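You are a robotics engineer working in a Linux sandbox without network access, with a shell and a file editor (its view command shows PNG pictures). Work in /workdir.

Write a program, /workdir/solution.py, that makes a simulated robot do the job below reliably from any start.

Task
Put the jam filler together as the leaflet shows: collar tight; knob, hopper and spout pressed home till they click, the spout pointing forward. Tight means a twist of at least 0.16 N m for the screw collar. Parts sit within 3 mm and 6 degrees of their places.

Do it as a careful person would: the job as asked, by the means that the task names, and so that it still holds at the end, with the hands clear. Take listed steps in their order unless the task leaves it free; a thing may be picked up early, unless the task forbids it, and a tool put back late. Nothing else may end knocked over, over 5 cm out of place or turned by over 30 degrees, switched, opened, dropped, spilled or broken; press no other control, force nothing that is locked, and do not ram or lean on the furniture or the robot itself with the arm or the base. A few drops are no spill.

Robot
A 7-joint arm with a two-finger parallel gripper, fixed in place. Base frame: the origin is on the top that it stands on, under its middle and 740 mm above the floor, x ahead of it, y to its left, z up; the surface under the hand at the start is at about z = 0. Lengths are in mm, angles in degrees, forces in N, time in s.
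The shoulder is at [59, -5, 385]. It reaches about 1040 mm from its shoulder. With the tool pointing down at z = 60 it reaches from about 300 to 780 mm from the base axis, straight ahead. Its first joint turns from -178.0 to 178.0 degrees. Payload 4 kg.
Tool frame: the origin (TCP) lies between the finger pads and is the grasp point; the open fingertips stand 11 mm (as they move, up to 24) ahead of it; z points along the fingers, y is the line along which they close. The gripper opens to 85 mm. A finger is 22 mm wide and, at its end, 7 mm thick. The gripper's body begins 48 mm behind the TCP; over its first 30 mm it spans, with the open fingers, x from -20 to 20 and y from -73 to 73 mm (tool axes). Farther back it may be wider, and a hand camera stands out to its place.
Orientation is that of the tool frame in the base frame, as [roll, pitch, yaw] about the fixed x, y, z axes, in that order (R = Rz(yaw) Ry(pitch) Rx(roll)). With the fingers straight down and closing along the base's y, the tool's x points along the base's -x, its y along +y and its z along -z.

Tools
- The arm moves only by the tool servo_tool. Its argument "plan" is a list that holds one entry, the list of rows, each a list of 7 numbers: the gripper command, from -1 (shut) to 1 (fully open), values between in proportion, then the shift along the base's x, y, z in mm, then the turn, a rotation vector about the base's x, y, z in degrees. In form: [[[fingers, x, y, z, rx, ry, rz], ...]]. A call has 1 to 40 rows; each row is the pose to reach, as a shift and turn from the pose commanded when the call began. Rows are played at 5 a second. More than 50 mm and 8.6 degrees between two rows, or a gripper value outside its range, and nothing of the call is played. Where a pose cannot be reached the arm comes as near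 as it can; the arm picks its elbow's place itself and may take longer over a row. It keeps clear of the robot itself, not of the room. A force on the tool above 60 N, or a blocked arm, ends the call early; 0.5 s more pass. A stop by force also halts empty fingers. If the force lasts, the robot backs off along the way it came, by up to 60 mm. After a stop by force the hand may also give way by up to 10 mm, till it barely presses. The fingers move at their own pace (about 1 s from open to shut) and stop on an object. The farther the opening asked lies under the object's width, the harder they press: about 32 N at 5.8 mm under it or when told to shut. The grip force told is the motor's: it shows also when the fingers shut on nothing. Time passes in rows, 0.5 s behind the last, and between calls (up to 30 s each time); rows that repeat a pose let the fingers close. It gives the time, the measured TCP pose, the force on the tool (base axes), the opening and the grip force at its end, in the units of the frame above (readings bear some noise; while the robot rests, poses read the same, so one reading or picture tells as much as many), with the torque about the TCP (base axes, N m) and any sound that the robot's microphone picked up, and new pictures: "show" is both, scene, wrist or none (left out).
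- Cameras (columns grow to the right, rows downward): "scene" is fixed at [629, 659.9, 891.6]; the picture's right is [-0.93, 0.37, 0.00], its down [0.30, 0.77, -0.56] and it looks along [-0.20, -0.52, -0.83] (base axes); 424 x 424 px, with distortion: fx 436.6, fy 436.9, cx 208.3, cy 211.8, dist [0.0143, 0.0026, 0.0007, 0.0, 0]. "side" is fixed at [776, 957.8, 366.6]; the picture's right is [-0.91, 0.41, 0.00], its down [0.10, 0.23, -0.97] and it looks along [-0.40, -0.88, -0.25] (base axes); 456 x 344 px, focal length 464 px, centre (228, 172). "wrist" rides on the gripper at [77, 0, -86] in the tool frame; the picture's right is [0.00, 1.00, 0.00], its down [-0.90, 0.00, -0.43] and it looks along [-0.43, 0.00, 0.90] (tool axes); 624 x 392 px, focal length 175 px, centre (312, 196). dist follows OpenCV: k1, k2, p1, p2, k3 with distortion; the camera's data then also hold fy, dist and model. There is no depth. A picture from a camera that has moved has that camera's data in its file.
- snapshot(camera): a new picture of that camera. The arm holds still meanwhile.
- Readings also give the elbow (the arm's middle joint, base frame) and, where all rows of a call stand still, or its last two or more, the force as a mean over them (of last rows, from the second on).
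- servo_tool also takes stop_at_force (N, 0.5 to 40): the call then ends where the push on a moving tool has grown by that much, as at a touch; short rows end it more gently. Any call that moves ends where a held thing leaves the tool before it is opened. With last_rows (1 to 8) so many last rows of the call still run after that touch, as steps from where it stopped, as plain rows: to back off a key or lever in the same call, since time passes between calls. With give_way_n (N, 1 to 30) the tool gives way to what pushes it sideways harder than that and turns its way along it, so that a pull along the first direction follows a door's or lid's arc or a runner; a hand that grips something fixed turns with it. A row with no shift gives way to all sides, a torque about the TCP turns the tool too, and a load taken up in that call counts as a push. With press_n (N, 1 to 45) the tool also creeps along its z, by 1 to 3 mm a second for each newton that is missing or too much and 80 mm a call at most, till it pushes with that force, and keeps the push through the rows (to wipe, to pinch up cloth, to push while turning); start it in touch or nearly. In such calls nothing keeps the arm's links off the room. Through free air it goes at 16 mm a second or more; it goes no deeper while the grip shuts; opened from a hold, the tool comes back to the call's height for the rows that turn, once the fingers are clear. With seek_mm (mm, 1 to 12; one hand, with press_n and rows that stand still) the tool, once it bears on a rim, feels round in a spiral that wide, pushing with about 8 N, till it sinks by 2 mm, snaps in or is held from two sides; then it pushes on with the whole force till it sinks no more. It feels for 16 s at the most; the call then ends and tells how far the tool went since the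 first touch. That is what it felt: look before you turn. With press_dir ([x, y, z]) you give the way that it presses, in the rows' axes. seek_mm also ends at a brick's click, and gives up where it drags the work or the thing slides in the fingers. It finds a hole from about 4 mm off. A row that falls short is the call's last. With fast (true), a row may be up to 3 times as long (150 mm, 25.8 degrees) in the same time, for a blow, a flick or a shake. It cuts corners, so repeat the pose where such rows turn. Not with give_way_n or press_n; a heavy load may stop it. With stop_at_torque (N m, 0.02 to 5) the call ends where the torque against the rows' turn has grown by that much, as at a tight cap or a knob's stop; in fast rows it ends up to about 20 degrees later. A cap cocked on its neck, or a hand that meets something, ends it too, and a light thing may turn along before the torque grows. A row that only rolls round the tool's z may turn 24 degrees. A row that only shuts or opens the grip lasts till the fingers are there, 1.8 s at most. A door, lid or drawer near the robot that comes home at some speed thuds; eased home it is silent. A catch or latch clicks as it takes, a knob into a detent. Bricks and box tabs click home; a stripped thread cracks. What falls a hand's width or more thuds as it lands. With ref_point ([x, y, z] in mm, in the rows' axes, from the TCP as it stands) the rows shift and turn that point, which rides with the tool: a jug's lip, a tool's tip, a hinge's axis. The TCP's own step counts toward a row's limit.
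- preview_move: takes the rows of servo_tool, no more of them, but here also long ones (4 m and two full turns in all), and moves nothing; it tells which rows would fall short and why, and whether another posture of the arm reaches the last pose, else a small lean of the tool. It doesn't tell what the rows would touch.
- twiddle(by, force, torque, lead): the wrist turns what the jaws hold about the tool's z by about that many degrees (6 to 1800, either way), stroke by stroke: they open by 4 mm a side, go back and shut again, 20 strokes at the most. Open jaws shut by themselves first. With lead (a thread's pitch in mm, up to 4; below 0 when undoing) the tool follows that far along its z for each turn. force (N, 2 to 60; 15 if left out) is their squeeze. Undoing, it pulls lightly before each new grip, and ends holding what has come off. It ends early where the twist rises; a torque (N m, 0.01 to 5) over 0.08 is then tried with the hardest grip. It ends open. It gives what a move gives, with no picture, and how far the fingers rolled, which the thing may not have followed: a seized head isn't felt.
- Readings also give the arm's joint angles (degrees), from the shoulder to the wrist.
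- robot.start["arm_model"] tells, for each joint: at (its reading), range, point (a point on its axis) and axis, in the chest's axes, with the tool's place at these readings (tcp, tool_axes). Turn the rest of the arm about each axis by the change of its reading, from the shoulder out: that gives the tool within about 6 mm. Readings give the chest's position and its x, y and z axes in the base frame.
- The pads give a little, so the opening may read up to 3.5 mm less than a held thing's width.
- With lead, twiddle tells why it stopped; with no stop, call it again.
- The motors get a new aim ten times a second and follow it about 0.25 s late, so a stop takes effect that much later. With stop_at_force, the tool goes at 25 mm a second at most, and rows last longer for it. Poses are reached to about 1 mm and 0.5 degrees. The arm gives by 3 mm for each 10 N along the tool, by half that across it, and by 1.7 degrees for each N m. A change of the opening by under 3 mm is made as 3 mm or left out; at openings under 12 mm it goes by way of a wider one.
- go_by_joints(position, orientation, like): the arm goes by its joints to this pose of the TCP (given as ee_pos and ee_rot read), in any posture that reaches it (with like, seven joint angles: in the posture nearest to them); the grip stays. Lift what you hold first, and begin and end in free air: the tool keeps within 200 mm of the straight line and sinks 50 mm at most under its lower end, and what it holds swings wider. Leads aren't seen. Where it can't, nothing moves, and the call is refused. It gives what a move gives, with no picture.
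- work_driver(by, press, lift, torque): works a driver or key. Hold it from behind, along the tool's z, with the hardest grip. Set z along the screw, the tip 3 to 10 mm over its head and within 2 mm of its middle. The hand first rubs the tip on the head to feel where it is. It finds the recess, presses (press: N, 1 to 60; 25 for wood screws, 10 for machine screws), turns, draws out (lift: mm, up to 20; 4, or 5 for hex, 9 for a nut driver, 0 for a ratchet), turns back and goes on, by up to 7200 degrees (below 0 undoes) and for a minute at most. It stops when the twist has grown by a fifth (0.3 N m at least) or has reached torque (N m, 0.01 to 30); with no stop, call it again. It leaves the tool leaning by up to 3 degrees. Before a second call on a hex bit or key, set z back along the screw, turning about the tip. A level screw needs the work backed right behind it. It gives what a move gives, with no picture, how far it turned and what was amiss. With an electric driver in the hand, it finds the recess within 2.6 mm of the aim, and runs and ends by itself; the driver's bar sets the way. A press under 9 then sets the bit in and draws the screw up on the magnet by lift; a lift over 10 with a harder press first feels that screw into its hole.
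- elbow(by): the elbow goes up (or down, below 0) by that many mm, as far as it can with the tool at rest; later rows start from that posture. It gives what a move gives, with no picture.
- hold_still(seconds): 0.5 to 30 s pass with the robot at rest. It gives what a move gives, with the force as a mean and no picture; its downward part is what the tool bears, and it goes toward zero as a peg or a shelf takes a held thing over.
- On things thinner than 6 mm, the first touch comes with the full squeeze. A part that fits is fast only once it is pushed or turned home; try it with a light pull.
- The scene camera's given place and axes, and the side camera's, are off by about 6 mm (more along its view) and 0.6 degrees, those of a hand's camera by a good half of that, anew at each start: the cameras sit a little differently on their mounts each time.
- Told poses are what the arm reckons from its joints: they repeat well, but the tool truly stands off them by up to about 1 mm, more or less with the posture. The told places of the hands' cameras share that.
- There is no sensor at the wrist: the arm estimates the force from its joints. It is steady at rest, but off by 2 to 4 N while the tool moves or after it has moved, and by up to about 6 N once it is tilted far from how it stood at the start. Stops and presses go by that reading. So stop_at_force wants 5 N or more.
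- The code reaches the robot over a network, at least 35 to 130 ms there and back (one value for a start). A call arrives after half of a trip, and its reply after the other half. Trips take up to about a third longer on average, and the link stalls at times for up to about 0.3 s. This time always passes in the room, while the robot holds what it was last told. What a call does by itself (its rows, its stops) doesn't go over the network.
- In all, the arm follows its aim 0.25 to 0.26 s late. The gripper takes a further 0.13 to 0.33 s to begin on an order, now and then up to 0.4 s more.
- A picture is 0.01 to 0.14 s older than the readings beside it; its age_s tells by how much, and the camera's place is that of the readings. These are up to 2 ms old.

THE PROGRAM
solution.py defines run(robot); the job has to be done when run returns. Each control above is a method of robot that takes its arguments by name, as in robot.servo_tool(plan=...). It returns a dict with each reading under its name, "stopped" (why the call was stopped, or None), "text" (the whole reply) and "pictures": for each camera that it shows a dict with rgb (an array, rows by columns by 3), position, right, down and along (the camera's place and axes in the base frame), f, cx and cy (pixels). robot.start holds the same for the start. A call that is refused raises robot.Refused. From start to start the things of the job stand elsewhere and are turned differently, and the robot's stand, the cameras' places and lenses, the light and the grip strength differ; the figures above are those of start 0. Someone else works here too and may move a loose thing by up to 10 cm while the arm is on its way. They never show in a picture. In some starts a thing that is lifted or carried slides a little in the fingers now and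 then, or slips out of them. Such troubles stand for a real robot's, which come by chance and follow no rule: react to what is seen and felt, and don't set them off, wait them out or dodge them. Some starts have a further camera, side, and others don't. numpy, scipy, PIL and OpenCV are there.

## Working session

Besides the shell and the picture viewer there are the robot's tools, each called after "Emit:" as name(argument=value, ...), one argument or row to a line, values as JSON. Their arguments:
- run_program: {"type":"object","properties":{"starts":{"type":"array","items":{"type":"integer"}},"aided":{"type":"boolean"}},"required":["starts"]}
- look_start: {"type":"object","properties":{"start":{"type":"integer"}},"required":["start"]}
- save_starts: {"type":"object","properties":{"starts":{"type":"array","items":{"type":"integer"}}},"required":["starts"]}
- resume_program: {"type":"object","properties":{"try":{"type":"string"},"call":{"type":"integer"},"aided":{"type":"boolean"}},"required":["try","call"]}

Start 0 reads:
clock: 0.0
ee_pos: [478.8, 169.5, 350.4]
ee_rot: [-179.9, 0.1, 179.9]
ft_force: [0.0, 0.0, 0.0]
ft_torque: [0.0, 0.0, 0.0]
finger_gap: 85.3
grip_force: 0.1
joint angles: [-8.4, 29.6, -47.6, 88.1, 22.7, 72.3, 137.5]
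elbow: [260.0, -37.1, 753.1]
chest position: [0.2, -0.0, 384.9]
chest axes: [[1.0, -0.0002, 0.0], [0.0002, 1.0, 0.0], [0.0, 0.0, 1.0]]
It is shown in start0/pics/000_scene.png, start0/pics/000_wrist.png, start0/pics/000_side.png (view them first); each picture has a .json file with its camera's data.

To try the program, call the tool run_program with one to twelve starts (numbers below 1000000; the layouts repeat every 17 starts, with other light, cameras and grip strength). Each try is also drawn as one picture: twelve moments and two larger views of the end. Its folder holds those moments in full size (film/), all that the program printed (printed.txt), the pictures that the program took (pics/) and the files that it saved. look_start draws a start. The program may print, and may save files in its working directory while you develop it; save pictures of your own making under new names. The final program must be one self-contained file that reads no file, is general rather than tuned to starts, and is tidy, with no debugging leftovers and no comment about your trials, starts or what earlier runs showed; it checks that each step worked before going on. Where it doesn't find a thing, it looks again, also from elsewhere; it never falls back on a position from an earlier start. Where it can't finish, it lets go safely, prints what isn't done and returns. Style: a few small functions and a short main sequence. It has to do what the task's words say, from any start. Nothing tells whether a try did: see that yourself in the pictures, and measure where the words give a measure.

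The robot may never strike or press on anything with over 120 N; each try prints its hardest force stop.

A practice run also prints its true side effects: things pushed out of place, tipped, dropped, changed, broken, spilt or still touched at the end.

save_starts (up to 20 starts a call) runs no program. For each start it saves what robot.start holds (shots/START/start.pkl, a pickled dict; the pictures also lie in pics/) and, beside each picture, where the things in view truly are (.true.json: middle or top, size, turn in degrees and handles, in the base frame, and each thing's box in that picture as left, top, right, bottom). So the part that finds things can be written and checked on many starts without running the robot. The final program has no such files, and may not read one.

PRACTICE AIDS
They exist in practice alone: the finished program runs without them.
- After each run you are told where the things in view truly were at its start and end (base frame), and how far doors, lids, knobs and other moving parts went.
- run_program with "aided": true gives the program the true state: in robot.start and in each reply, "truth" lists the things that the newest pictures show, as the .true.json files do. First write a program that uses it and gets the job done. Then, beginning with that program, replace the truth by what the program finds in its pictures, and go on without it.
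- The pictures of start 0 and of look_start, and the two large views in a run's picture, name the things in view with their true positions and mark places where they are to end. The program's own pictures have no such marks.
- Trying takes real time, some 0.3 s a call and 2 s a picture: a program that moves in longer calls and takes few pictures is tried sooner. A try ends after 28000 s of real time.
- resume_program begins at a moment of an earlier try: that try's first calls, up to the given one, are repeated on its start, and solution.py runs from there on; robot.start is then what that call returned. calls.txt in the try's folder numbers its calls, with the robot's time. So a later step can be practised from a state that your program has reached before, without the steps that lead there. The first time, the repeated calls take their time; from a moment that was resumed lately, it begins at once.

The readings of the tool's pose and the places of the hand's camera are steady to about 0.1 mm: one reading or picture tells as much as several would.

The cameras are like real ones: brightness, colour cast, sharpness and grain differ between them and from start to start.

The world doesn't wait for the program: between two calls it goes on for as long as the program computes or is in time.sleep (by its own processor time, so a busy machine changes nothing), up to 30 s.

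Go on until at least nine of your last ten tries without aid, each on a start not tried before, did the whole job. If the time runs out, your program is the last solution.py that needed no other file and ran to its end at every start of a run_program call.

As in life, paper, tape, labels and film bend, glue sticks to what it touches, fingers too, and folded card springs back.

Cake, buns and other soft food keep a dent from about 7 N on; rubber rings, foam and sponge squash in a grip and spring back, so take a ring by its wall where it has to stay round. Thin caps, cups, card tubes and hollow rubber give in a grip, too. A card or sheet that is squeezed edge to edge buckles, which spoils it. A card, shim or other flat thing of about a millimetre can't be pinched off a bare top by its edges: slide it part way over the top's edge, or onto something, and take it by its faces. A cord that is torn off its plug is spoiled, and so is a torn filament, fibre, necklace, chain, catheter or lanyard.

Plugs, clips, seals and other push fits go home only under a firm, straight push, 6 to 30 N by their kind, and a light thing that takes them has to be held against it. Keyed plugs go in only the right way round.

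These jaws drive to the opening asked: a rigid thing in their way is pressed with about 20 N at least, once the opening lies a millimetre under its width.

```bash
cd /workdir; ls -laR . | head -50; for f in start0/pics/*.json; do echo $f; cat $f; echo; done; nproc; python3 -V
```

```text
.:
total 16
drwxr-xr-x  4 agent agent 4096 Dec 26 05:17 .
drwxr-xr-x 22 root  root  4096 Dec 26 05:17 ..
drwxr-xr-x  2 agent agent 4096 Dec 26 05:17 pics
drwxr-xr-x  3 agent agent 4096 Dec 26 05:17 start0

./pics:
total 8
drwxr-xr-x 2 agent agent 4096 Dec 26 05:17 .
drwxr-xr-x 4 agent agent 4096 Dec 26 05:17 ..

./start0:
total 12
drwxr-xr-x 3 agent agent 4096 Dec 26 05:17 .
drwxr-xr-x 4 agent agent 4096 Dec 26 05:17 ..
drwxr-xr-x 2 agent agent 4096 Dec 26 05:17 pics

./start0/pics:
total 980
drwxr-xr-x 2 agent agent   4096 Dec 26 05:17 .
drwxr-xr-x 3 agent agent   4096 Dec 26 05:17 ..
-rw-r--r-- 1 agent agent    267 Jan  1  1970 000_scene.json
-rw-r--r-- 1 agent agent 307971 Jan  1  1970 000_scene.png
-rw-r--r-- 1 agent agent    194 Jan  1  1970 000_side.json
-rw-r--r-- 1 agent agent 279035 Jan  1  1970 000_side.png
-rw-r--r-- 1 agent agent    192 Jan  1  1970 000_wrist.json
-rw-r--r-- 1 agent agent 387393 Jan  1  1970 000_wrist.png
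start0/pics/000_scene.json
{"position": [629.0, 659.9, 891.6], "right": [-0.9307, 0.3657, 0.0], "down": [0.304, 0.7736, -0.556], "along": [-0.2033, -0.5175, -0.8312], "f": 436.6, "cx": 208.3, "cy": 211.8, "fy": 436.9, "dist": [0.0143, 0.0026, 0.0007, 0.0, 0], "model": "radial", "age_s": 0.031}
start0/pics/000_side.json
{"position": [776.0, 957.8, 366.6], "right": [-0.9123, 0.4095, 0.0], "down": [0.1028, 0.2291, -0.968], "along": [-0.3964, -0.8831, -0.2511], "f": 464.0, "cx": 228.0, "cy": 172.0, "age_s": 0.032}
start0/pics/000_wrist.json
{"position": [402.3, 170.8, 435.9], "right": [0.0014, 1.0, -0.0015], "down": [0.902, -0.0006, 0.4318], "along": [0.4318, -0.0019, -0.902], "f": 174.6, "cx": 312.0, "cy": 196.0, "age_s": 0.041}
2
Python 3.13.15
```

View /workdir/start0/pics/000_scene.png

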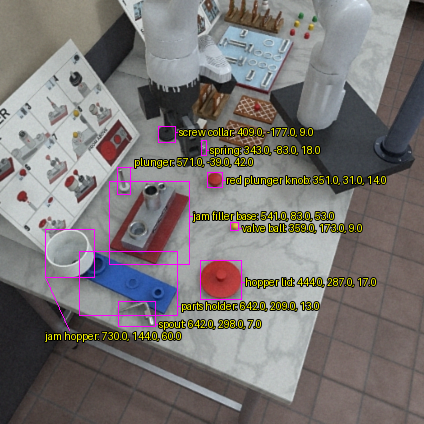

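View /workdir/start0/pics/000_wrist.png

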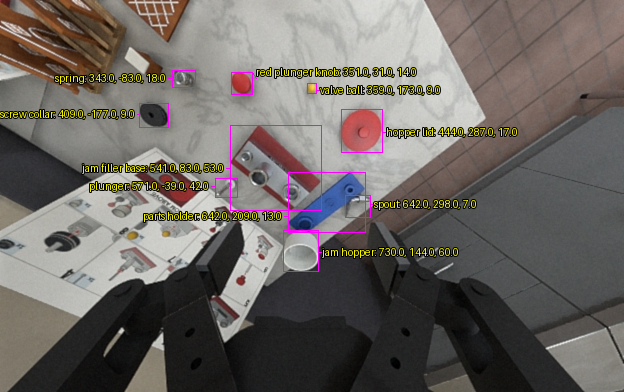

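View /workdir/start0/pics/000_side.png

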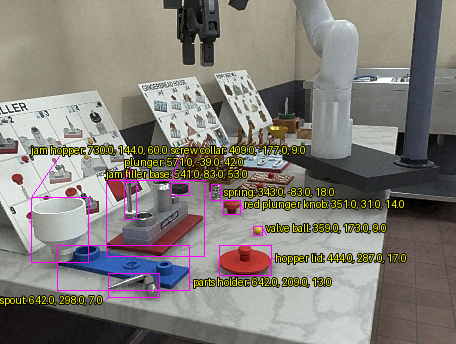

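Emit:
save_starts(
  starts=[0,1,2,3,4,5,6,7,8,9,10,11,12,13,14,15,16],
)

```text
shots/0: start.pkl, pics/000_scene.true.json, pics/000_wrist.true.json, pics/000_side.true.json
shots/1: start.pkl, pics/000_scene.true.json, pics/000_wrist.true.json, pics/000_side.true.json
shots/2: start.pkl, pics/000_scene.true.json, pics/000_wrist.true.json, pics/000_side.true.json
shots/3: start.pkl, pics/000_scene.true.json, pics/000_wrist.true.json, pics/000_side.true.json
shots/4: start.pkl, pics/000_scene.true.json, pics/000_wrist.true.json, pics/000_side.true.json
shots/5: start.pkl, pics/000_scene.true.json, pics/000_wrist.true.json, pics/000_side.true.json
shots/6: start.pkl, pics/000_scene.true.json, pics/000_wrist.true.json, pics/000_side.true.json
shots/7: start.pkl, pics/000_scene.true.json, pics/000_wrist.true.json, pics/000_side.true.json
shots/8: start.pkl, pics/000_scene.true.json, pics/000_wrist.true.json, pics/000_side.true.json
shots/9: start.pkl, pics/000_scene.true.json, pics/000_wrist.true.json, pics/000_side.true.json
shots/10: start.pkl, pics/000_scene.true.json, pics/000_wrist.true.json, pics/000_side.true.json
shots/11: start.pkl, pics/000_scene.true.json, pics/000_wrist.true.json, pics/000_side.true.json
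shots/12: start.pkl, pics/000_scene.true.json, pics/000_wrist.true.json, pics/000_side.true.json
shots/13: start.pkl, pics/000_scene.true.json, pics/000_wrist.true.json, pics/000_side.true.json
shots/14: start.pkl, pics/000_scene.true.json, pics/000_wrist.true.json, pics/000_side.true.json
shots/15: start.pkl, pics/000_scene.true.json, pics/000_wrist.true.json, pics/000_side.true.json
shots/16: start.pkl, pics/000_scene.true.json, pics/000_wrist.true.json, pics/000_side.true.json
```

```bash
cd /workdir; ls shots/0 shots/0/pics; cat shots/0/pics/000_scene.true.json; echo; python3 -c "
import pickle
d=pickle.load(open('shots/0/start.pkl','rb'))
for k,v in d.items():
    if k=='pictures':
        for c,p in v.items(): print(c,{a:(b if a!='rgb' else b.shape) for a,b in p.items()})
    else: print(k,v)
"
```

```text
shots/0:
pics
start.pkl

shots/0/pics:
000_scene.json
000_scene.png
000_scene.true.json
000_side.json
000_side.png
000_side.true.json
000_wrist.json
000_wrist.png
000_wrist.true.json
{"time_s": 0.0, "things": [{"name": "jam filler base", "centre": [541.0, 83.0, 53.0], "size": [200.0, 120.0, 105.0], "yaw": -134.0, "tilt": 0, "foot_top_z": [0.0, 105.0], "box": [109, 181, 189, 264]}, {"name": "spring", "centre": [343.0, -83.0, 18.0], "size": [24.0, 22.0, 36.0], "yaw": 155.0, "tilt": 0, "foot_top_z": [0.0, 36.0], "box": [201, 140, 206, 155]}, {"name": "plunger", "centre": [571.0, -39.0, 42.0], "size": [26.0, 26.0, 84.0], "yaw": -93.0, "tilt": 0, "foot_top_z": [0.0, 84.0], "box": [117, 167, 130, 194]}, {"name": "valve ball", "centre": [359.0, 173.0, 9.0], "size": [18.0, 18.0, 18.0], "yaw": 83.0, "tilt": 0, "foot_top_z": [0.0, 18.0], "box": [230, 222, 238, 230]}, {"name": "hopper lid", "centre": [444.0, 287.0, 17.0], "size": [92.0, 92.0, 34.0], "yaw": 15.0, "tilt": 0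, "foot_top_z": [0.0, 34.0], "box": [200, 260, 241, 299]}, {"name": "screw collar", "centre": [409.0, -177.0, 9.0], "size": [49.0, 49.0, 17.0], "yaw": 79.0, "tilt": 0, "foot_top_z": [0.0, 17.0], "box": [158, 126, 175, 142]}, {"name": "red plunger knob", "centre": [351.0, 31.0, 14.0], "size": [38.0, 38.0, 28.0], "yaw": -23.0, "tilt": 0, "foot_top_z": [0.0, 28.0], "box": [207, 172, 222, 187]}, {"name": "spout", "centre": [642.0, 298.0, 7.0], "size": [20.0, 76.0, 58.0], "yaw": 30.0, "tilt": 81, "foot_top_z": [-15.0, 29.0], "box": [118, 301, 155, 326]}, {"name": "jam hopper", "centre": [730.0, 144.0, 60.0], "size": [89.0, 89.0, 100.0], "yaw": 57.0, "tilt": 0, "foot_top_z": [10.0, 110.0], "box": [45, 229, 94, 277]}, {"name": "parts holder", "centre": [642.0, 209.0, 13.0], "size": [64.0, 230.0, 25.0], "yaw": -137.0, "tilt": 0, "foot_top_z": [0.0, 25.0], "box": [79, 251, 177, 315]}]}
stopped None
text clock: 0.0
ee_pos: [478.8, 169.5, 350.4]
ee_rot: [-179.9, 0.1, 179.9]
ft_force: [0.0, 0.0, 0.0]
ft_torque: [0.0, 0.0, 0.0]
finger_gap: 85.3
grip_force: 0.1
joint angles: [-8.4, 29.6, -47.6, 88.1, 22.7, 72.3, 137.5]
elbow: [260.0, -37.1, 753.1]
chest position: [0.2, -0.0, 384.9]
chest axes: [[1.0, -0.0002, 0.0], [0.0002, 1.0, 0.0], [0.0, 0.0, 1.0]]
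clock 0.0
ee_pos [478.8, 169.5, 350.4]
ee_rot [-179.9, 0.1, 179.9]
ft_force [0.0, 0.0, 0.0]
ft_torque [0.0, 0.0, 0.0]
finger_gap 85.3
grip_force 0.1
joint angles [-8.4, 29.6, -47.6, 88.1, 22.7, 72.3, 137.5]
elbow [260.0, -37.1, 753.1]
chest position [0.2, -0.0, 384.9]
chest axes [[1.0, -0.0002, 0.0], [0.0002, 1.0, 0.0], [0.0, 0.0, 1.0]]
scene {'position': array([629. , 659.9, 891.6]), 'right': array([-0.9307,  0.3657,  0.    ]), 'down': array([ 0.304 ,  0.7736, -0.556 ]), 'along': array([-0.2033, -0.5175, -0.8312]), 'f': 436.6, 'cx': 208.3, 'cy': 211.8, 'fy': 436.9, 'dist': array([0.0143, 0.0026, 0.0007, 0.    , 0.    ]), 'model': 'radial', 'age_s': 0.031, 'rgb': (424, 424, 3)}
wrist {'position': array([402.3, 170.8, 435.9]), 'right': array([ 0.0014,  1.    , -0.0015]), 'down': array([ 9.020e-01, -6.000e-04,  4.318e-01]), 'along': array([ 0.4318, -0.0019, -0.902 ]), 'f': 174.6, 'cx': 312.0, 'cy': 196.0, 'age_s': 0.041, 'rgb': (392, 624, 3)}
side {'position': array([776. , 957.8, 366.6]), 'right': array([-0.9123,  0.4095,  0.    ]), 'down': array([ 0.1028,  0.2291, -0.968 ]), 'along': array([-0.3964, -0.8831, -0.2511]), 'f': 464.0, 'cx': 228.0, 'cy': 172.0, 'age_s': 0.032, 'rgb': (344, 456, 3)}
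arm_model {'at': [-8.39, 29.6, -47.63, 88.08, 22.68, 72.28, 137.48], 'range': [[-175.0, 175.0], [-126.0, 126.0], [-175.0, 175.0], [2.0, 145.0], [-175.0, 175.0], [-117.0, 117.0], [-175.0, 175.0]], 'point': [[60.0, 0.0, -128.3], [59.2, -5.3, 0.0], [161.1, -26.8, 183.0], [260.5, -37.1, 368.2], [403.7, 101.7, 307.3], [478.1, 169.9, 275.1], [478.4, 169.8, 107.6]], 'axis': [[0.0, 0.0, 1.0], [0.1459, 0.9893, 0.0], [-0.4887, 0.0721, -0.8695], [-0.5372, 0.7604, 0.365], [-0.7034, -0.6427, 0.3035], [-0.6751, 0.7377, -0.0026], [-0.0024, 0.0014, 1.0]], 'slides': [False, False, False, False, False, False, False], 'tcp': [478.7, 169.6, -34.4], 'tool_axes': [[-1.0, 0.001, -0.0024], [0.001, 1.0, -0.0014], [0.0024, -0.0014, -1.0]]}
```

```bash
cd /workdir; python3 -c "
import json,pickle,glob
for s in range(17):
    d=pickle.load(open(f'shots/{s}/start.pkl','rb'))
    print('---',s,d['ee_pos'],d['ee_rot'],list(d['pictures']), d['joint angles'], d['chest position'])
    for c,p in d['pictures'].items(): print('   ',c,p['position'],p['f'],p['rgb'].shape,p.get('dist'),p['cx'],p['cy'])
    seen={}
    for f in glob.glob(f'shots/{s}/pics/*.true.json'):
        for t in json.load(open(f))['things']: seen[t['name']]=t
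    for n,t in sorted(seen.items()): print('  ',n,t['centre'],t['size'],t['yaw'],t['tilt'],t['foot_top_z'])
"
```

```text
--- 0 [478.8, 169.5, 350.4] [-179.9, 0.1, 179.9] ['scene', 'wrist', 'side'] [-8.4, 29.6, -47.6, 88.1, 22.7, 72.3, 137.5] [0.2, -0.0, 384.9]
    scene [629.  659.9 891.6] 436.6 (424, 424, 3) [0.0143 0.0026 0.0007 0.     0.    ] 208.3 211.8
    wrist [402.3 170.8 435.9] 174.6 (392, 624, 3) None 312.0 196.0
    side [776.  957.8 366.6] 464.0 (344, 456, 3) None 228.0 172.0
   hopper lid [444.0, 287.0, 17.0] [92.0, 92.0, 34.0] 15.0 0 [0.0, 34.0]
   jam filler base [541.0, 83.0, 53.0] [200.0, 120.0, 105.0] -134.0 0 [0.0, 105.0]
   jam hopper [730.0, 144.0, 60.0] [89.0, 89.0, 100.0] 57.0 0 [10.0, 110.0]
   parts holder [642.0, 209.0, 13.0] [64.0, 230.0, 25.0] -137.0 0 [0.0, 25.0]
   plunger [571.0, -39.0, 42.0] [26.0, 26.0, 84.0] -93.0 0 [0.0, 84.0]
   red plunger knob [351.0, 31.0, 14.0] [38.0, 38.0, 28.0] -23.0 0 [0.0, 28.0]
   screw collar [409.0, -177.0, 9.0] [49.0, 49.0, 17.0] 79.0 0 [0.0, 17.0]
   spout [642.0, 298.0, 7.0] [20.0, 76.0, 58.0] 30.0 81 [-15.0, 29.0]
   spring [343.0, -83.0, 18.0] [24.0, 22.0, 36.0] 155.0 0 [0.0, 36.0]
   valve ball [359.0, 173.0, 9.0] [18.0, 18.0, 18.0] 83.0 0 [0.0, 18.0]
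--- 1 [344.6, 426.9, 326.8] [-180.0, 0.0, -180.0] ['scene', 'wrist', 'side'] [61.3, 31.2, 8.6, 79.2, -4.7, 70.0, 127.7] [0.1, -0.1, 384.8]
    scene [-232.6 1132.   769. ] 532.7 (424, 424, 3) [0.0143 0.0026 0.0007 0.     0.    ] 208.3 211.8
    wrist [267.  427.1 412.6] 174.6 (392, 624, 3) None 312.0 196.0
    side [-296.  1703.3  481.1] 472.6 (344, 456, 3) None 228.0 172.0
   door gable [406.0, 155.0, 62.0] [148.0, 7.0, 104.0] -90.0 0 [10.0, 114.0]
   gingerbread chimney [330.0, 270.0, 20.0] [34.0, 24.0, 40.0] -90.0 0 [0.0, 40.0]
   gingerbread roof [215.0, 234.0, 10.0] [82.0, 118.0, 20.0] -90.0 0 [0.0, 20.0]
   gingerbread wall [322.0, 155.0, 40.0] [77.0, 7.0, 60.0] -90.0 0 [10.0, 70.0]
   hopper lid [91.0, 672.0, 17.0] [92.0, 92.0, 34.0] -10.0 0 [0.0, 34.0]
   jam filler base [322.0, 559.0, 53.0] [200.0, 120.0, 105.0] -91.0 0 [0.0, 105.0]
   jam hopper [362.0, 739.0, 60.0] [89.0, 89.0, 100.0] 79.0 0 [10.0, 110.0]
   leaflet [578.0, 493.0, 133.0] [420.0, 193.0, 265.0] -90.0 0 [0.0, 265.0]
   plunger [416.0, 418.0, 42.0] [26.0, 26.0, 84.0] -174.0 0 [0.0, 84.0]
   red plunger knob [322.0, 370.0, 14.0] [38.0, 38.0, 28.0] -33.0 0 [0.0, 28.0]
   screw collar [196.0, 424.0, 9.0] [49.0, 49.0, 17.0] -17.0 0 [0.0, 17.0]
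   spout [211.0, 731.0, 13.0] [20.0, 76.0, 58.0] -114.0 90 [-1.0, 27.0]
   spring [174.0, 517.0, 18.0] [24.0, 22.0, 36.0] -69.0 0 [0.0, 36.0]
   valve ball [270.0, 847.0, 9.0] [18.0, 18.0, 18.0] -32.0 0 [0.0, 18.0]
   window gable [448.0, 155.0, 62.0] [148.0, 7.0, 104.0] -90.0 0 [10.0, 114.0]
--- 2 [510.4, 158.2, 293.8] [-180.0, 0.0, 180.0] ['scene', 'wrist', 'side'] [-6.0, 34.9, -41.0, 89.0, 24.4, 65.3, 139.7] [0.1, 0.2, 384.8]
    scene [ 240.7 -447.   742.1] 463.2 (424, 424, 3) [0.0143 0.0026 0.0007 0.     0.    ] 208.3 211.8
    wrist [434.8 158.7 379.6] 174.6 (392, 624, 3) None 312.0 196.0
    side [427.8 904.4 467.1] 472.6 (344, 456, 3) None 228.0 172.0
   hopper lid [470.0, 218.0, 17.0] [92.0, 92.0, 34.0] 45.0 0 [0.0, 34.0]
   jam filler base [512.0, 37.0, 53.0] [200.0, 120.0, 105.0] -133.0 0 [0.0, 105.0]
   jam hopper [696.0, 136.0, 60.0] [89.0, 89.0, 100.0] 45.0 0 [10.0, 110.0]
   leaflet [626.0, -175.0, 133.0] [420.0, 193.0, 265.0] -135.0 0 [0.0, 265.0]
   parts holder [643.0, 188.0, 13.0] [64.0, 230.0, 25.0] -135.0 0 [0.0, 25.0]
   plunger [340.0, -16.0, 42.0] [26.0, 26.0, 84.0] -50.0 0 [0.0, 84.0]
   red plunger knob [318.0, -84.0, 14.0] [38.0, 38.0, 28.0] 166.0 0 [0.0, 28.0]
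   screw collar [373.0, 107.0, 9.0] [49.0, 49.0, 17.0] 21.0 0 [0.0, 17.0]
   spout [509.0, 317.0, 7.0] [20.0, 76.0, 58.0] -57.0 90 [-7.0, 22.0]
   spring [399.0, 178.0, 18.0] [24.0, 22.0, 36.0] -157.0 0 [0.0, 36.0]
   valve ball [430.0, -96.0, 9.0] [18.0, 18.0, 18.0] 115.0 0 [0.0, 18.0]
--- 3 [378.0, -316.3, 360.3] [179.9, 0.0, 179.9] ['scene', 'wrist', 'side'] [-42.0, 21.3, 4.3, 88.6, -1.7, 70.2, -133.5] [0.1, 0.1, 384.8]
    scene [823.8 -20.1 835.5] 414.5 (424, 424, 3) [0.0143 0.0026 0.0007 0.     0.    ] 208.3 211.8
    wrist [ 299.7 -316.1  445.8] 174.6 (392, 624, 3) None 312.0 196.0
    side [1153.4  529.8  638. ] 472.6 (344, 456, 3) None 228.0 172.0
   hopper lid [391.0, -195.0, 17.0] [92.0, 92.0, 34.0] 171.0 0 [0.0, 34.0]
   jam filler base [321.0, -352.0, 53.0] [200.0, 120.0, 105.0] -177.0 0 [0.0, 105.0]
   jam hopper [505.0, -390.0, 60.0] [89.0, 89.0, 100.0] 0.0 0 [10.0, 110.0]
   leaflet [318.0, -586.0, 133.0] [420.0, 193.0, 265.0] -179.0 0 [0.0, 265.0]
   parts holder [505.0, -315.0, 13.0] [64.0, 230.0, 25.0] -180.0 0 [0.0, 25.0]
   plunger [127.0, -281.0, 42.0] [26.0, 26.0, 84.0] -139.0 0 [0.0, 84.0]
   red plunger knob [271.0, -141.0, 14.0] [38.0, 38.0, 28.0] 4.0 0 [0.0, 28.0]
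   screw collar [183.0, -173.0, 9.0] [49.0, 49.0, 17.0] -147.0 0 [0.0, 17.0]
   spout [318.0, -440.0, 12.0] [20.0, 76.0, 58.0] -91.0 109 [-7.0, 30.0]
   spring [287.0, -238.0, 18.0] [24.0, 22.0, 36.0] 162.0 0 [0.0, 36.0]
   valve ball [568.0, -302.0, 9.0] [18.0, 18.0, 18.0] -67.0 0 [0.0, 18.0]
--- 4 [300.1, 452.9, 317.8] [180.0, 0.0, -180.0] ['scene', 'wrist', 'side'] [64.2, 31.5, 3.7, 80.1, -2.1, 68.4, 119.8] [-0.1, 0.2, 384.8]
    scene [777.1 696.7 815.4] 384.5 (424, 424, 3) [0.0143 0.0026 0.0007 0.     0.    ] 208.3 211.8
    wrist [223.3 454.3 403.4] 174.6 (392, 624, 3) None 312.0 196.0
    side [1031.4 1255.3  420.3] 472.6 (344, 456, 3) None 228.0 172.0
   hopper lid [491.0, 352.0, 17.0] [92.0, 92.0, 34.0] 144.0 0 [0.0, 34.0]
   jam filler base [576.0, 95.0, 53.0] [200.0, 120.0, 105.0] -135.0 0 [0.0, 105.0]
   jam hopper [739.0, 187.0, 60.0] [89.0, 89.0, 100.0] 45.0 0 [10.0, 110.0]
   plunger [624.0, -8.0, 42.0] [26.0, 26.0, 84.0] 25.0 0 [0.0, 84.0]
   red plunger knob [378.0, 122.0, 14.0] [38.0, 38.0, 28.0] -25.0 0 [0.0, 28.0]
   screw collar [472.0, 203.0, 9.0] [49.0, 49.0, 17.0] 3.0 0 [0.0, 17.0]
   spout [589.0, 263.0, 7.0] [20.0, 76.0, 58.0] 12.0 90 [-7.0, 22.0]
   spring [413.0, 17.0, 18.0] [24.0, 22.0, 36.0] -105.0 0 [0.0, 36.0]
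   valve ball [619.0, 377.0, 9.0] [18.0, 18.0, 18.0] -75.0 0 [0.0, 18.0]
--- 5 [355.3, 259.0, 300.8] [180.0, 0.0, 180.0] ['scene', 'wrist', 'side'] [31.5, 18.9, -12.5, 105.1, 4.8, 56.5, 134.0] [-0.1, -0.0, 384.9]
    scene [619.7 898.5 605.6] 435.4 (424, 424, 3) [0.0143 0.0026 0.0007 0.     0.    ] 208.3 211.8
    wrist [278.3 260.  386.4] 174.6 (392, 624, 3) None 312.0 196.0
    side [1019.7 1576.4  709.5] 472.6 (344, 456, 3) None 228.0 172.0
   gingerbread roof [247.0, -57.0, 10.0] [82.0, 118.0, 20.0] -135.0 0 [0.0, 20.0]
   hopper lid [440.0, 273.0, 17.0] [92.0, 92.0, 34.0] 112.0 0 [0.0, 34.0]
   jam filler base [548.0, 106.0, 53.0] [200.0, 120.0, 105.0] 44.0 0 [0.0, 105.0]
   jam hopper [761.0, 176.0, 60.0] [89.0, 89.0, 100.0] 34.0 0 [10.0, 110.0]
   plunger [392.0, 49.0, 42.0] [26.0, 26.0, 84.0] 44.0 0 [0.0, 84.0]
   red plunger knob [411.0, -144.0, 14.0] [38.0, 38.0, 28.0] -27.0 0 [0.0, 28.0]
   screw collar [565.0, -49.0, 9.0] [49.0, 49.0, 17.0] 122.0 0 [0.0, 17.0]
   spout [676.0, 44.0, 7.0] [20.0, 76.0, 58.0] 44.0 90 [-7.0, 22.0]
   spring [479.0, -49.0, 18.0] [24.0, 22.0, 36.0] 23.0 0 [0.0, 36.0]
   valve ball [545.0, 347.0, 9.0] [18.0, 18.0, 18.0] -167.0 0 [0.0, 18.0]
--- 6 [536.5, -90.5, 310.8] [-180.0, 0.0, -179.9] ['scene', 'wrist', 'side'] [20.2, 34.9, 51.5, 88.2, -28.4, 70.7, -144.2] [0.1, 0.0, 384.8]
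    scene [654.2 583.2 878. ] 397.7 (424, 424, 3) [0.0143 0.0026 0.0007 0.     0.    ] 208.3 211.8
    wrist [460.3 -90.3 396.5] 174.6 (392, 624, 3) None 312.0 196.0
    side [569.9 979.  351.8] 472.6 (344, 456, 3) None 228.0 172.0
   door gable [255.0, -319.0, 62.0] [148.0, 7.0, 104.0] -135.0 0 [10.0, 114.0]
   gingerbread chimney [283.0, -184.0, 20.0] [34.0, 24.0, 40.0] -135.0 0 [0.0, 40.0]
   hopper lid [361.0, 236.0, 17.0] [92.0, 92.0, 34.0] 112.0 0 [0.0, 34.0]
   jam filler base [483.0, 23.0, 53.0] [200.0, 120.0, 105.0] -138.0 0 [0.0, 105.0]
   jam hopper [689.0, 115.0, 60.0] [89.0, 89.0, 100.0] 44.0 0 [10.0, 110.0]
   leaflet [661.0, -157.0, 133.0] [420.0, 193.0, 265.0] -134.0 0 [0.0, 265.0]
   parts holder [637.0, 169.0, 13.0] [64.0, 230.0, 25.0] -136.0 0 [0.0, 25.0]
   plunger [320.0, -1.0, 42.0] [26.0, 26.0, 84.0] 174.0 0 [0.0, 84.0]
   red plunger knob [323.0, -129.0, 14.0] [38.0, 38.0, 28.0] 118.0 0 [0.0, 28.0]
   screw collar [387.0, 97.0, 9.0] [49.0, 49.0, 17.0] -168.0 0 [0.0, 17.0]
   spout [584.0, 320.0, 7.0] [20.0, 76.0, 58.0] -63.0 90 [-7.0, 22.0]
   spring [621.0, -8.0, 18.0] [24.0, 22.0, 36.0] -15.0 0 [0.0, 36.0]
   valve ball [474.0, 180.0, 9.0] [18.0, 18.0, 18.0] 25.0 0 [0.0, 18.0]
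   window gable [285.0, -349.0, 62.0] [148.0, 7.0, 104.0] -135.0 0 [10.0, 114.0]
--- 7 [-142.7, -436.7, 316.0] [-180.0, 0.0, -180.0] ['scene', 'wrist', 'side'] [-111.2, 27.7, 5.9, 87.1, -3.0, 65.4, -62.3] [-0.1, -0.1, 384.8]
    scene [342.5 274.3 762. ] 337.4 (424, 424, 3) [0.0143 0.0026 0.0007 0.     0.    ] 208.3 211.8
    wrist [-220.4 -438.1  401.8] 174.6 (392, 624, 3) None 312.0 196.0
    side [1212.9 -586.1  472.4] 472.6 (344, 456, 3) None 228.0 172.0
   biscuit rack [-92.0, -382.0, 10.0] [110.0, 154.0, 20.0] 135.0 0 [0.0, 20.0]
   door gable [-107.0, -397.0, 62.0] [148.0, 7.0, 104.0] 135.0 0 [10.0, 114.0]
   gingerbread chimney [28.0, -424.0, 20.0] [34.0, 24.0, 40.0] 135.0 0 [0.0, 40.0]
   gingerbread wall [-47.0, -337.0, 40.0] [77.0, 7.0, 60.0] 135.0 0 [10.0, 70.0]
   hopper lid [492.0, -501.0, 17.0] [92.0, 92.0, 34.0] -146.0 0 [0.0, 34.0]
   jam filler base [265.0, -650.0, 53.0] [200.0, 120.0, 105.0] 140.0 0 [0.0, 105.0]
   jam hopper [394.0, -814.0, 50.0] [89.0, 89.0, 100.0] 100.0 0 [0.0, 100.0]
   leaflet [-402.0, -353.0, 133.0] [420.0, 193.0, 265.0] 135.0 0 [0.0, 265.0]
   plunger [145.0, -674.0, 42.0] [26.0, 26.0, 84.0] -42.0 0 [0.0, 84.0]
   red plunger knob [433.0, -604.0, 14.0] [38.0, 38.0, 28.0] 144.0 0 [0.0, 28.0]
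   screw collar [30.0, -565.0, 9.0] [49.0, 49.0, 17.0] 136.0 0 [0.0, 17.0]
   spout [347.0, -433.0, 7.0] [20.0, 76.0, 58.0] -46.0 90 [-7.0, 22.0]
   spring [317.0, -556.0, 18.0] [24.0, 22.0, 36.0] -67.0 0 [0.0, 36.0]
   valve ball [263.0, -466.0, 9.0] [18.0, 18.0, 18.0] -48.0 0 [0.0, 18.0]
   window gable [-136.0, -426.0, 62.0] [148.0, 7.0, 104.0] 135.0 0 [10.0, 114.0]
--- 8 [355.3, 371.7, 299.6] [180.0, 0.0, 180.0] ['scene', 'wrist', 'side'] [46.7, 28.3, -7.1, 89.8, 3.8, 62.1, 125.3] [-0.1, 0.1, 385.0]
    scene [ -99.9 1040.1  861.4] 424.9 (424, 424, 3) [0.0143 0.0026 0.0007 0.     0.    ] 208.3 211.8
    wrist [279.1 373.1 385.2] 174.6 (392, 624, 3) None 312.0 196.0
    side [-403.7 1613.8  441.5] 472.6 (344, 456, 3) None 228.0 172.0
   door gable [406.0, 155.0, 62.0] [148.0, 7.0, 104.0] -90.0 0 [10.0, 114.0]
   gingerbread chimney [330.0, 270.0, 20.0] [34.0, 24.0, 40.0] -90.0 0 [0.0, 40.0]
   gingerbread roof [215.0, 234.0, 10.0] [82.0, 118.0, 20.0] -90.0 0 [0.0, 20.0]
   gingerbread wall [322.0, 155.0, 40.0] [77.0, 7.0, 60.0] -90.0 0 [10.0, 70.0]
   hopper lid [88.0, 673.0, 17.0] [92.0, 92.0, 34.0] 66.0 0 [0.0, 34.0]
   jam filler base [365.0, 540.0, 53.0] [200.0, 120.0, 105.0] -114.0 0 [0.0, 105.0]
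   jam hopper [342.0, 744.0, 60.0] [89.0, 89.0, 100.0] -135.0 0 [10.0, 110.0]
   leaflet [583.0, 513.0, 133.0] [420.0, 193.0, 265.0] -92.0 0 [0.0, 265.0]
   plunger [239.0, 624.0, 42.0] [26.0, 26.0, 84.0] 95.0 0 [0.0, 84.0]
   red plunger knob [116.0, 407.0, 14.0] [38.0, 38.0, 28.0] -119.0 0 [0.0, 28.0]
   screw collar [222.0, 521.0, 9.0] [49.0, 49.0, 17.0] -15.0 0 [0.0, 17.0]
   spout [128.0, 514.0, 7.0] [20.0, 76.0, 58.0] -85.0 90 [-7.0, 22.0]
   spring [237.0, 372.0, 18.0] [24.0, 22.0, 36.0] 62.0 0 [0.0, 36.0]
   valve ball [144.0, 789.0, 9.0] [18.0, 18.0, 18.0] 79.0 0 [0.0, 18.0]
   window gable [448.0, 155.0, 62.0] [148.0, 7.0, 104.0] -90.0 0 [10.0, 114.0]
--- 9 [298.1, -306.7, 337.6] [-180.0, 0.0, 180.0] ['scene', 'wrist', 'side'] [-48.1, 14.9, 5.4, 102.5, -1.6, 62.6, -125.9] [-0.0, 0.0, 384.8]
    scene [ 72.  118.4 753.6] 411.4 (424, 424, 3) [0.0143 0.0026 0.0007 0.     0.    ] 208.3 211.8
    wrist [ 221.8 -305.4  422.9] 174.6 (392, 624, 3) None 312.0 196.0
    side [1319.2  -85.3  506.9] 452.5 (344, 456, 3) None 228.0 172.0
   biscuit rack [155.0, -385.0, 10.0] [110.0, 154.0, 20.0] 180.0 0 [0.0, 20.0]
   door gable [155.0, -406.0, 62.0] [148.0, 7.0, 104.0] 180.0 0 [10.0, 114.0]
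   gingerbread chimney [270.0, -330.0, 20.0] [34.0, 24.0, 40.0] 180.0 0 [0.0, 40.0]
   gingerbread roof [234.0, -215.0, 10.0] [82.0, 118.0, 20.0] 180.0 0 [0.0, 20.0]
   gingerbread wall [155.0, -364.0, 40.0] [77.0, 7.0, 60.0] 180.0 0 [10.0, 70.0]
   hopper lid [652.0, -159.0, 17.0] [92.0, 92.0, 34.0] -84.0 0 [0.0, 34.0]
   jam filler base [586.0, -377.0, 53.0] [200.0, 120.0, 105.0] 165.0 0 [0.0, 105.0]
   jam hopper [796.0, -269.0, 60.0] [89.0, 89.0, 100.0] -77.0 0 [10.0, 110.0]
   plunger [425.0, -189.0, 42.0] [26.0, 26.0, 84.0] -94.0 0 [0.0, 84.0]
   red plunger knob [395.0, -249.0, 14.0] [38.0, 38.0, 28.0] -35.0 0 [0.0, 28.0]
   screw collar [535.0, -146.0, 9.0] [49.0, 49.0, 17.0] -47.0 0 [0.0, 17.0]
   spout [738.0, -147.0, 8.0] [20.0, 76.0, 58.0] -152.0 96 [-8.0, 25.0]
   spring [372.0, -447.0, 18.0] [24.0, 22.0, 36.0] 97.0 0 [0.0, 36.0]
   valve ball [535.0, -257.0, 9.0] [18.0, 18.0, 18.0] 176.0 0 [0.0, 18.0]
   window gable [155.0, -448.0, 62.0] [148.0, 7.0, 104.0] 180.0 0 [10.0, 114.0]
--- 10 [542.9, -25.5, 286.0] [-180.0, 0.0, -180.0] ['scene', 'wrist', 'side'] [24.9, 34.8, 45.3, 90.7, -26.5, 65.7, -153.6] [-0.1, -0.0, 384.8]
    scene [653.7 847.  814.5] 476.3 (424, 424, 3) [0.0143 0.0026 0.0007 0.     0.    ] 208.3 211.8
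    wrist [465.5 -24.1 371.8] 174.6 (392, 624, 3) None 312.0 196.0
    side [-251.3  302.1  400.3] 426.2 (344, 456, 3) None 228.0 172.0
   biscuit rack [382.0, -92.0, 10.0] [110.0, 154.0, 20.0] -135.0 0 [0.0, 20.0]
   door gable [397.0, -107.0, 62.0] [148.0, 7.0, 104.0] -135.0 0 [10.0, 114.0]
   gingerbread chimney [424.0, 28.0, 20.0] [34.0, 24.0, 40.0] -135.0 0 [0.0, 40.0]
   gingerbread wall [337.0, -47.0, 40.0] [77.0, 7.0, 60.0] -135.0 0 [10.0, 70.0]
   hopper lid [561.0, 415.0, 17.0] [92.0, 92.0, 34.0] -149.0 0 [0.0, 34.0]
   jam filler base [647.0, 237.0, 53.0] [200.0, 120.0, 105.0] -135.0 0 [0.0, 105.0]
   jam hopper [810.0, 329.0, 60.0] [89.0, 89.0, 100.0] 45.0 0 [10.0, 110.0]
   leaflet [791.0, 36.0, 133.0] [420.0, 193.0, 265.0] -135.0 0 [0.0, 265.0]
   plunger [532.0, 103.0, 42.0] [26.0, 26.0, 84.0] 53.0 0 [0.0, 84.0]
   red plunger knob [476.0, 204.0, 14.0] [38.0, 38.0, 28.0] -42.0 0 [0.0, 28.0]
   screw collar [700.0, 141.0, 9.0] [49.0, 49.0, 17.0] -150.0 0 [0.0, 17.0]
   spout [440.0, 362.0, 7.0] [20.0, 76.0, 58.0] 151.0 90 [-7.0, 22.0]
   spring [497.0, 287.0, 18.0] [24.0, 22.0, 36.0] 88.0 0 [0.0, 36.0]
   valve ball [746.0, 461.0, 9.0] [18.0, 18.0, 18.0] 165.0 0 [0.0, 18.0]
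   window gable [426.0, -137.0, 62.0] [148.0, 7.0, 104.0] -135.0 0 [10.0, 114.0]
--- 11 [450.9, 304.6, 362.5] [180.0, 0.0, 179.9] ['scene', 'wrist', 'side'] [32.6, 27.8, -8.4, 78.4, 4.0, 74.1, 138.8] [-0.1, 0.0, 384.8]
    scene [746.  691.5 724.7] 423.3 (424, 424, 3) [0.0143 0.0026 0.0007 0.     0.    ] 208.3 211.8
    wrist [373.3 303.8 448.3] 174.6 (392, 624, 3) None 312.0 196.0
    side [ -99.9 -395.2  504.1] 451.9 (344, 456, 3) None 228.0 172.0
   hopper lid [402.0, 188.0, 17.0] [92.0, 92.0, 34.0] 170.0 0 [0.0, 34.0]
   jam filler base [520.0, 29.0, 53.0] [200.0, 120.0, 105.0] -136.0 0 [0.0, 105.0]
   jam hopper [699.0, 120.0, 60.0] [89.0, 89.0, 100.0] 57.0 0 [10.0, 110.0]
   parts holder [636.0, 161.0, 13.0] [64.0, 230.0, 25.0] -123.0 0 [0.0, 25.0]
   plunger [376.0, -111.0, 42.0] [26.0, 26.0, 84.0] 92.0 0 [0.0, 84.0]
   red plunger knob [441.0, -131.0, 14.0] [38.0, 38.0, 28.0] 136.0 0 [0.0, 28.0]
   screw collar [232.0, 66.0, 9.0] [49.0, 49.0, 17.0] 82.0 0 [0.0, 17.0]
   spout [538.0, 322.0, 7.0] [20.0, 76.0, 58.0] -17.0 90 [-7.0, 22.0]
   spring [347.0, -24.0, 18.0] [24.0, 22.0, 36.0] 107.0 0 [0.0, 36.0]
   valve ball [578.0, -45.0, 9.0] [18.0, 18.0, 18.0] 138.0 0 [0.0, 18.0]
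--- 12 [288.3, 358.1, 347.9] [-180.0, -0.1, -179.9] ['scene', 'wrist', 'side'] [53.8, 19.1, -4.6, 94.4, 1.6, 66.6, 121.2] [0.1, -0.2, 384.9]
    scene [-230.9  979.4  819.6] 480.8 (424, 424, 3) [0.0143 0.0026 0.0007 0.     0.    ] 208.3 211.8
    wrist [211.6 359.2 433.6] 174.6 (392, 624, 3) None 312.0 196.0
    side [-173.4 1715.2  425.6] 472.6 (344, 456, 3) None 228.0 172.0
   biscuit rack [335.0, 205.0, 10.0] [110.0, 154.0, 20.0] -90.0 0 [0.0, 20.0]
   door gable [356.0, 205.0, 62.0] [148.0, 7.0, 104.0] -90.0 0 [10.0, 114.0]
   gingerbread chimney [280.0, 320.0, 20.0] [34.0, 24.0, 40.0] -90.0 0 [0.0, 40.0]
   gingerbread roof [165.0, 284.0, 10.0] [82.0, 118.0, 20.0] -90.0 0 [0.0, 20.0]
   gingerbread wall [314.0, 205.0, 40.0] [77.0, 7.0, 60.0] -90.0 0 [10.0, 70.0]
   hopper lid [83.0, 593.0, 17.0] [92.0, 92.0, 34.0] 120.0 0 [0.0, 34.0]
   jam filler base [298.0, 623.0, 53.0] [200.0, 120.0, 105.0] -87.0 0 [0.0, 105.0]
   jam hopper [275.0, 792.0, 60.0] [89.0, 89.0, 100.0] 174.0 0 [10.0, 110.0]
   plunger [235.0, 460.0, 42.0] [26.0, 26.0, 84.0] -55.0 0 [0.0, 84.0]
   red plunger knob [382.0, 465.0, 14.0] [38.0, 38.0, 28.0] -58.0 0 [0.0, 28.0]
   screw collar [299.0, 434.0, 9.0] [49.0, 49.0, 17.0] 12.0 0 [0.0, 17.0]
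   spout [131.0, 815.0, 11.0] [20.0, 76.0, 58.0] 175.0 81 [-5.0, 27.0]
   spring [140.0, 492.0, 18.0] [24.0, 22.0, 36.0] -38.0 0 [0.0, 36.0]
   valve ball [122.0, 729.0, 9.0] [18.0, 18.0, 18.0] 85.0 0 [0.0, 18.0]
   window gable [398.0, 205.0, 62.0] [148.0, 7.0, 104.0] -90.0 0 [10.0, 114.0]
--- 13 [494.8, 234.4, 311.8] [180.0, 0.0, 180.0] ['scene', 'wrist', 'side'] [8.8, 33.4, -32.0, 84.0, 18.4, 67.9, 136.5] [0.1, -0.1, 384.9]
    scene [-112.9 1135.5  670.7] 456.6 (424, 424, 3) [0.0143 0.0026 0.0007 0.     0.    ] 208.3 211.8
    wrist [418.7 233.2 397.2] 174.6 (392, 624, 3) None 312.0 196.0
    side [-459.6 1837.8  790.4] 472.6 (344, 456, 3) None 228.0 172.0
   biscuit rack [385.0, 55.0, 10.0] [110.0, 154.0, 20.0] -90.0 0 [0.0, 20.0]
   door gable [406.0, 55.0, 62.0] [148.0, 7.0, 104.0] -90.0 0 [10.0, 114.0]
   gingerbread chimney [330.0, 170.0, 20.0] [34.0, 24.0, 40.0] -90.0 0 [0.0, 40.0]
   gingerbread wall [322.0, 55.0, 40.0] [77.0, 7.0, 60.0] -90.0 0 [10.0, 70.0]
   hopper lid [156.0, 409.0, 17.0] [92.0, 92.0, 34.0] 28.0 0 [0.0, 34.0]
   jam filler base [315.0, 483.0, 53.0] [200.0, 120.0, 105.0] -88.0 0 [0.0, 105.0]
   jam hopper [390.0, 655.0, 60.0] [89.0, 89.0, 100.0] 90.0 0 [10.0, 110.0]
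   leaflet [575.0, 456.0, 133.0] [420.0, 193.0, 265.0] -90.0 0 [0.0, 265.0]
   plunger [437.0, 441.0, 42.0] [26.0, 26.0, 84.0] 144.0 0 [0.0, 84.0]
   red plunger knob [344.0, 272.0, 14.0] [38.0, 38.0, 28.0] -49.0 0 [0.0, 28.0]
   screw collar [179.0, 287.0, 9.0] [49.0, 49.0, 17.0] -150.0 0 [0.0, 17.0]
   spout [393.0, 733.0, -13.0] [20.0, 76.0, 58.0] 171.0 90 [-50.0, 25.0]
   spring [425.0, 390.0, 18.0] [24.0, 22.0, 36.0] -97.0 0 [0.0, 36.0]
   valve ball [134.0, 656.0, 9.0] [18.0, 18.0, 18.0] 82.0 0 [0.0, 18.0]
   window gable [448.0, 55.0, 62.0] [148.0, 7.0, 104.0] -90.0 0 [10.0, 114.0]
--- 14 [121.2, 443.6, 348.9] [180.0, 0.0, -179.9] ['scene', 'wrist', 'side'] [77.9, 22.0, -5.9, 90.0, 2.4, 68.1, 95.9] [0.1, 0.0, 384.9]
    scene [-62.2 803.1 854.9] 475.8 (424, 424, 3) [0.0143 0.0026 0.0007 0.     0.    ] 208.3 211.8
    wrist [ 45.8 444.1 434.3] 174.6 (392, 624, 3) None 312.0 196.0
    side [-460.4 1254.7  648. ] 472.6 (344, 456, 3) None 228.0 172.0
   hopper lid [149.0, 412.0, 17.0] [92.0, 92.0, 34.0] 76.0 0 [0.0, 34.0]
   jam filler base [340.0, 375.0, 53.0] [200.0, 120.0, 105.0] -90.0 0 [0.0, 105.0]
   jam hopper [344.0, 596.0, 60.0] [89.0, 89.0, 100.0] 95.0 0 [10.0, 110.0]
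   parts holder [269.0, 589.0, 13.0] [64.0, 230.0, 25.0] -85.0 0 [0.0, 25.0]
   plunger [191.0, 199.0, 42.0] [26.0, 26.0, 84.0] -18.0 0 [0.0, 84.0]
   red plunger knob [332.0, 198.0, 14.0] [38.0, 38.0, 28.0] 81.0 0 [0.0, 28.0]
   screw collar [215.0, 301.0, 9.0] [49.0, 49.0, 17.0] 12.0 0 [0.0, 17.0]
   spout [107.0, 544.0, 10.0] [20.0, 76.0, 58.0] 129.0 105 [-7.0, 27.0]
   spring [83.0, 312.0, 18.0] [24.0, 22.0, 36.0] -13.0 0 [0.0, 36.0]
   valve ball [277.0, 513.0, 9.0] [18.0, 18.0, 18.0] -38.0 0 [0.0, 18.0]
--- 15 [559.6, 25.3, 339.1] [-180.0, 0.1, -180.0] ['scene', 'wrist', 'side'] [-30.6, 44.4, -66.1, 79.1, 40.3, 81.7, 145.5] [-0.1, 0.0, 384.6]
    scene [1332.2  299.  1087.5] 572.2 (424, 424, 3) [0.0143 0.0026 0.0007 0.     0.    ] 208.3 211.8
    wrist [482.1  26.6 424.4] 174.6 (392, 624, 3) None 312.0 196.0
    side [1332.   353.2  396.4] 472.6 (344, 456, 3) None 228.0 172.0
   hopper lid [722.0, -161.0, 17.0] [92.0, 92.0, 34.0] 1.0 0 [0.0, 34.0]
   jam filler base [624.0, -290.0, 53.0] [200.0, 120.0, 105.0] 177.0 0 [0.0, 105.0]
   jam hopper [840.0, -296.0, 60.0] [89.0, 89.0, 100.0] -1.0 0 [10.0, 110.0]
   plunger [450.0, -160.0, 42.0] [26.0, 26.0, 84.0] -12.0 0 [0.0, 84.0]
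   red plunger knob [770.0, -18.0, 14.0] [38.0, 38.0, 28.0] 100.0 0 [0.0, 28.0]
   screw collar [446.0, -350.0, 9.0] [49.0, 49.0, 17.0] 69.0 0 [0.0, 17.0]
   spout [628.0, -404.0, 9.0] [20.0, 76.0, 58.0] 107.0 98 [-8.0, 25.0]
   spring [594.0, -126.0, 18.0] [24.0, 22.0, 36.0] -101.0 0 [0.0, 36.0]
   valve ball [561.0, -195.0, 9.0] [18.0, 18.0, 18.0] -158.0 0 [0.0, 18.0]
--- 16 [-6.4, 489.9, 294.8] [-180.0, 0.0, -180.0] ['scene', 'wrist', 'side'] [92.3, 31.1, -8.4, 86.1, 4.9, 63.2, 78.3] [-0.1, -0.1, 384.7]
    scene [-225.6  977.9  863.6] 521.5 (424, 424, 3) [0.0143 0.0026 0.0007 0.     0.    ] 208.3 211.8
    wrist [-84.2 491.  380.3] 174.6 (392, 624, 3) None 312.0 196.0
    side [ -86.6 1419.3  360.2] 472.6 (344, 456, 3) None 228.0 172.0
   gingerbread roof [215.0, 234.0, 10.0] [82.0, 118.0, 20.0] -90.0 0 [0.0, 20.0]
   hopper lid [207.0, 580.0, 17.0] [92.0, 92.0, 34.0] 97.0 0 [0.0, 34.0]
   jam filler base [344.0, 554.0, 53.0] [200.0, 120.0, 105.0] -93.0 0 [0.0, 105.0]
   jam hopper [414.0, 763.0, 60.0] [89.0, 89.0, 100.0] 97.0 0 [10.0, 110.0]
   plunger [186.0, 474.0, 42.0] [26.0, 26.0, 84.0] 86.0 0 [0.0, 84.0]
   red plunger knob [117.0, 682.0, 14.0] [38.0, 38.0, 28.0] -10.0 0 [0.0, 28.0]
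   screw collar [243.0, 398.0, 9.0] [49.0, 49.0, 17.0] 23.0 0 [0.0, 17.0]
   spout [193.0, 811.0, 7.0] [20.0, 76.0, 58.0] -65.0 90 [-7.0, 22.0]
   spring [440.0, 426.0, 18.0] [24.0, 22.0, 36.0] -52.0 0 [0.0, 36.0]
   valve ball [193.0, 680.0, 9.0] [18.0, 18.0, 18.0] -146.0 0 [0.0, 18.0]
```

```bash
cd /workdir; mkdir -p v; python3 -c "
from PIL import Image
for cam,cols in (('wrist',3),('scene',4)):
  for part,rng in enumerate((range(0,9),range(9,17))):
    ims=[Image.open(f'shots/{s}/pics/000_{cam}.png') for s in rng]
    w=max(i.size[0] for i in ims);h=max(i.size[1] for i in ims)
    M=Image.new('RGB',(w*cols,h*((len(ims)+cols-1)//cols)))
    for k,i in enumerate(ims): M.paste(i,((k%cols)*w,(k//cols)*h))
    M.save(f'v/m_{cam}{part}.png')
"
```

```text
(no output)
```

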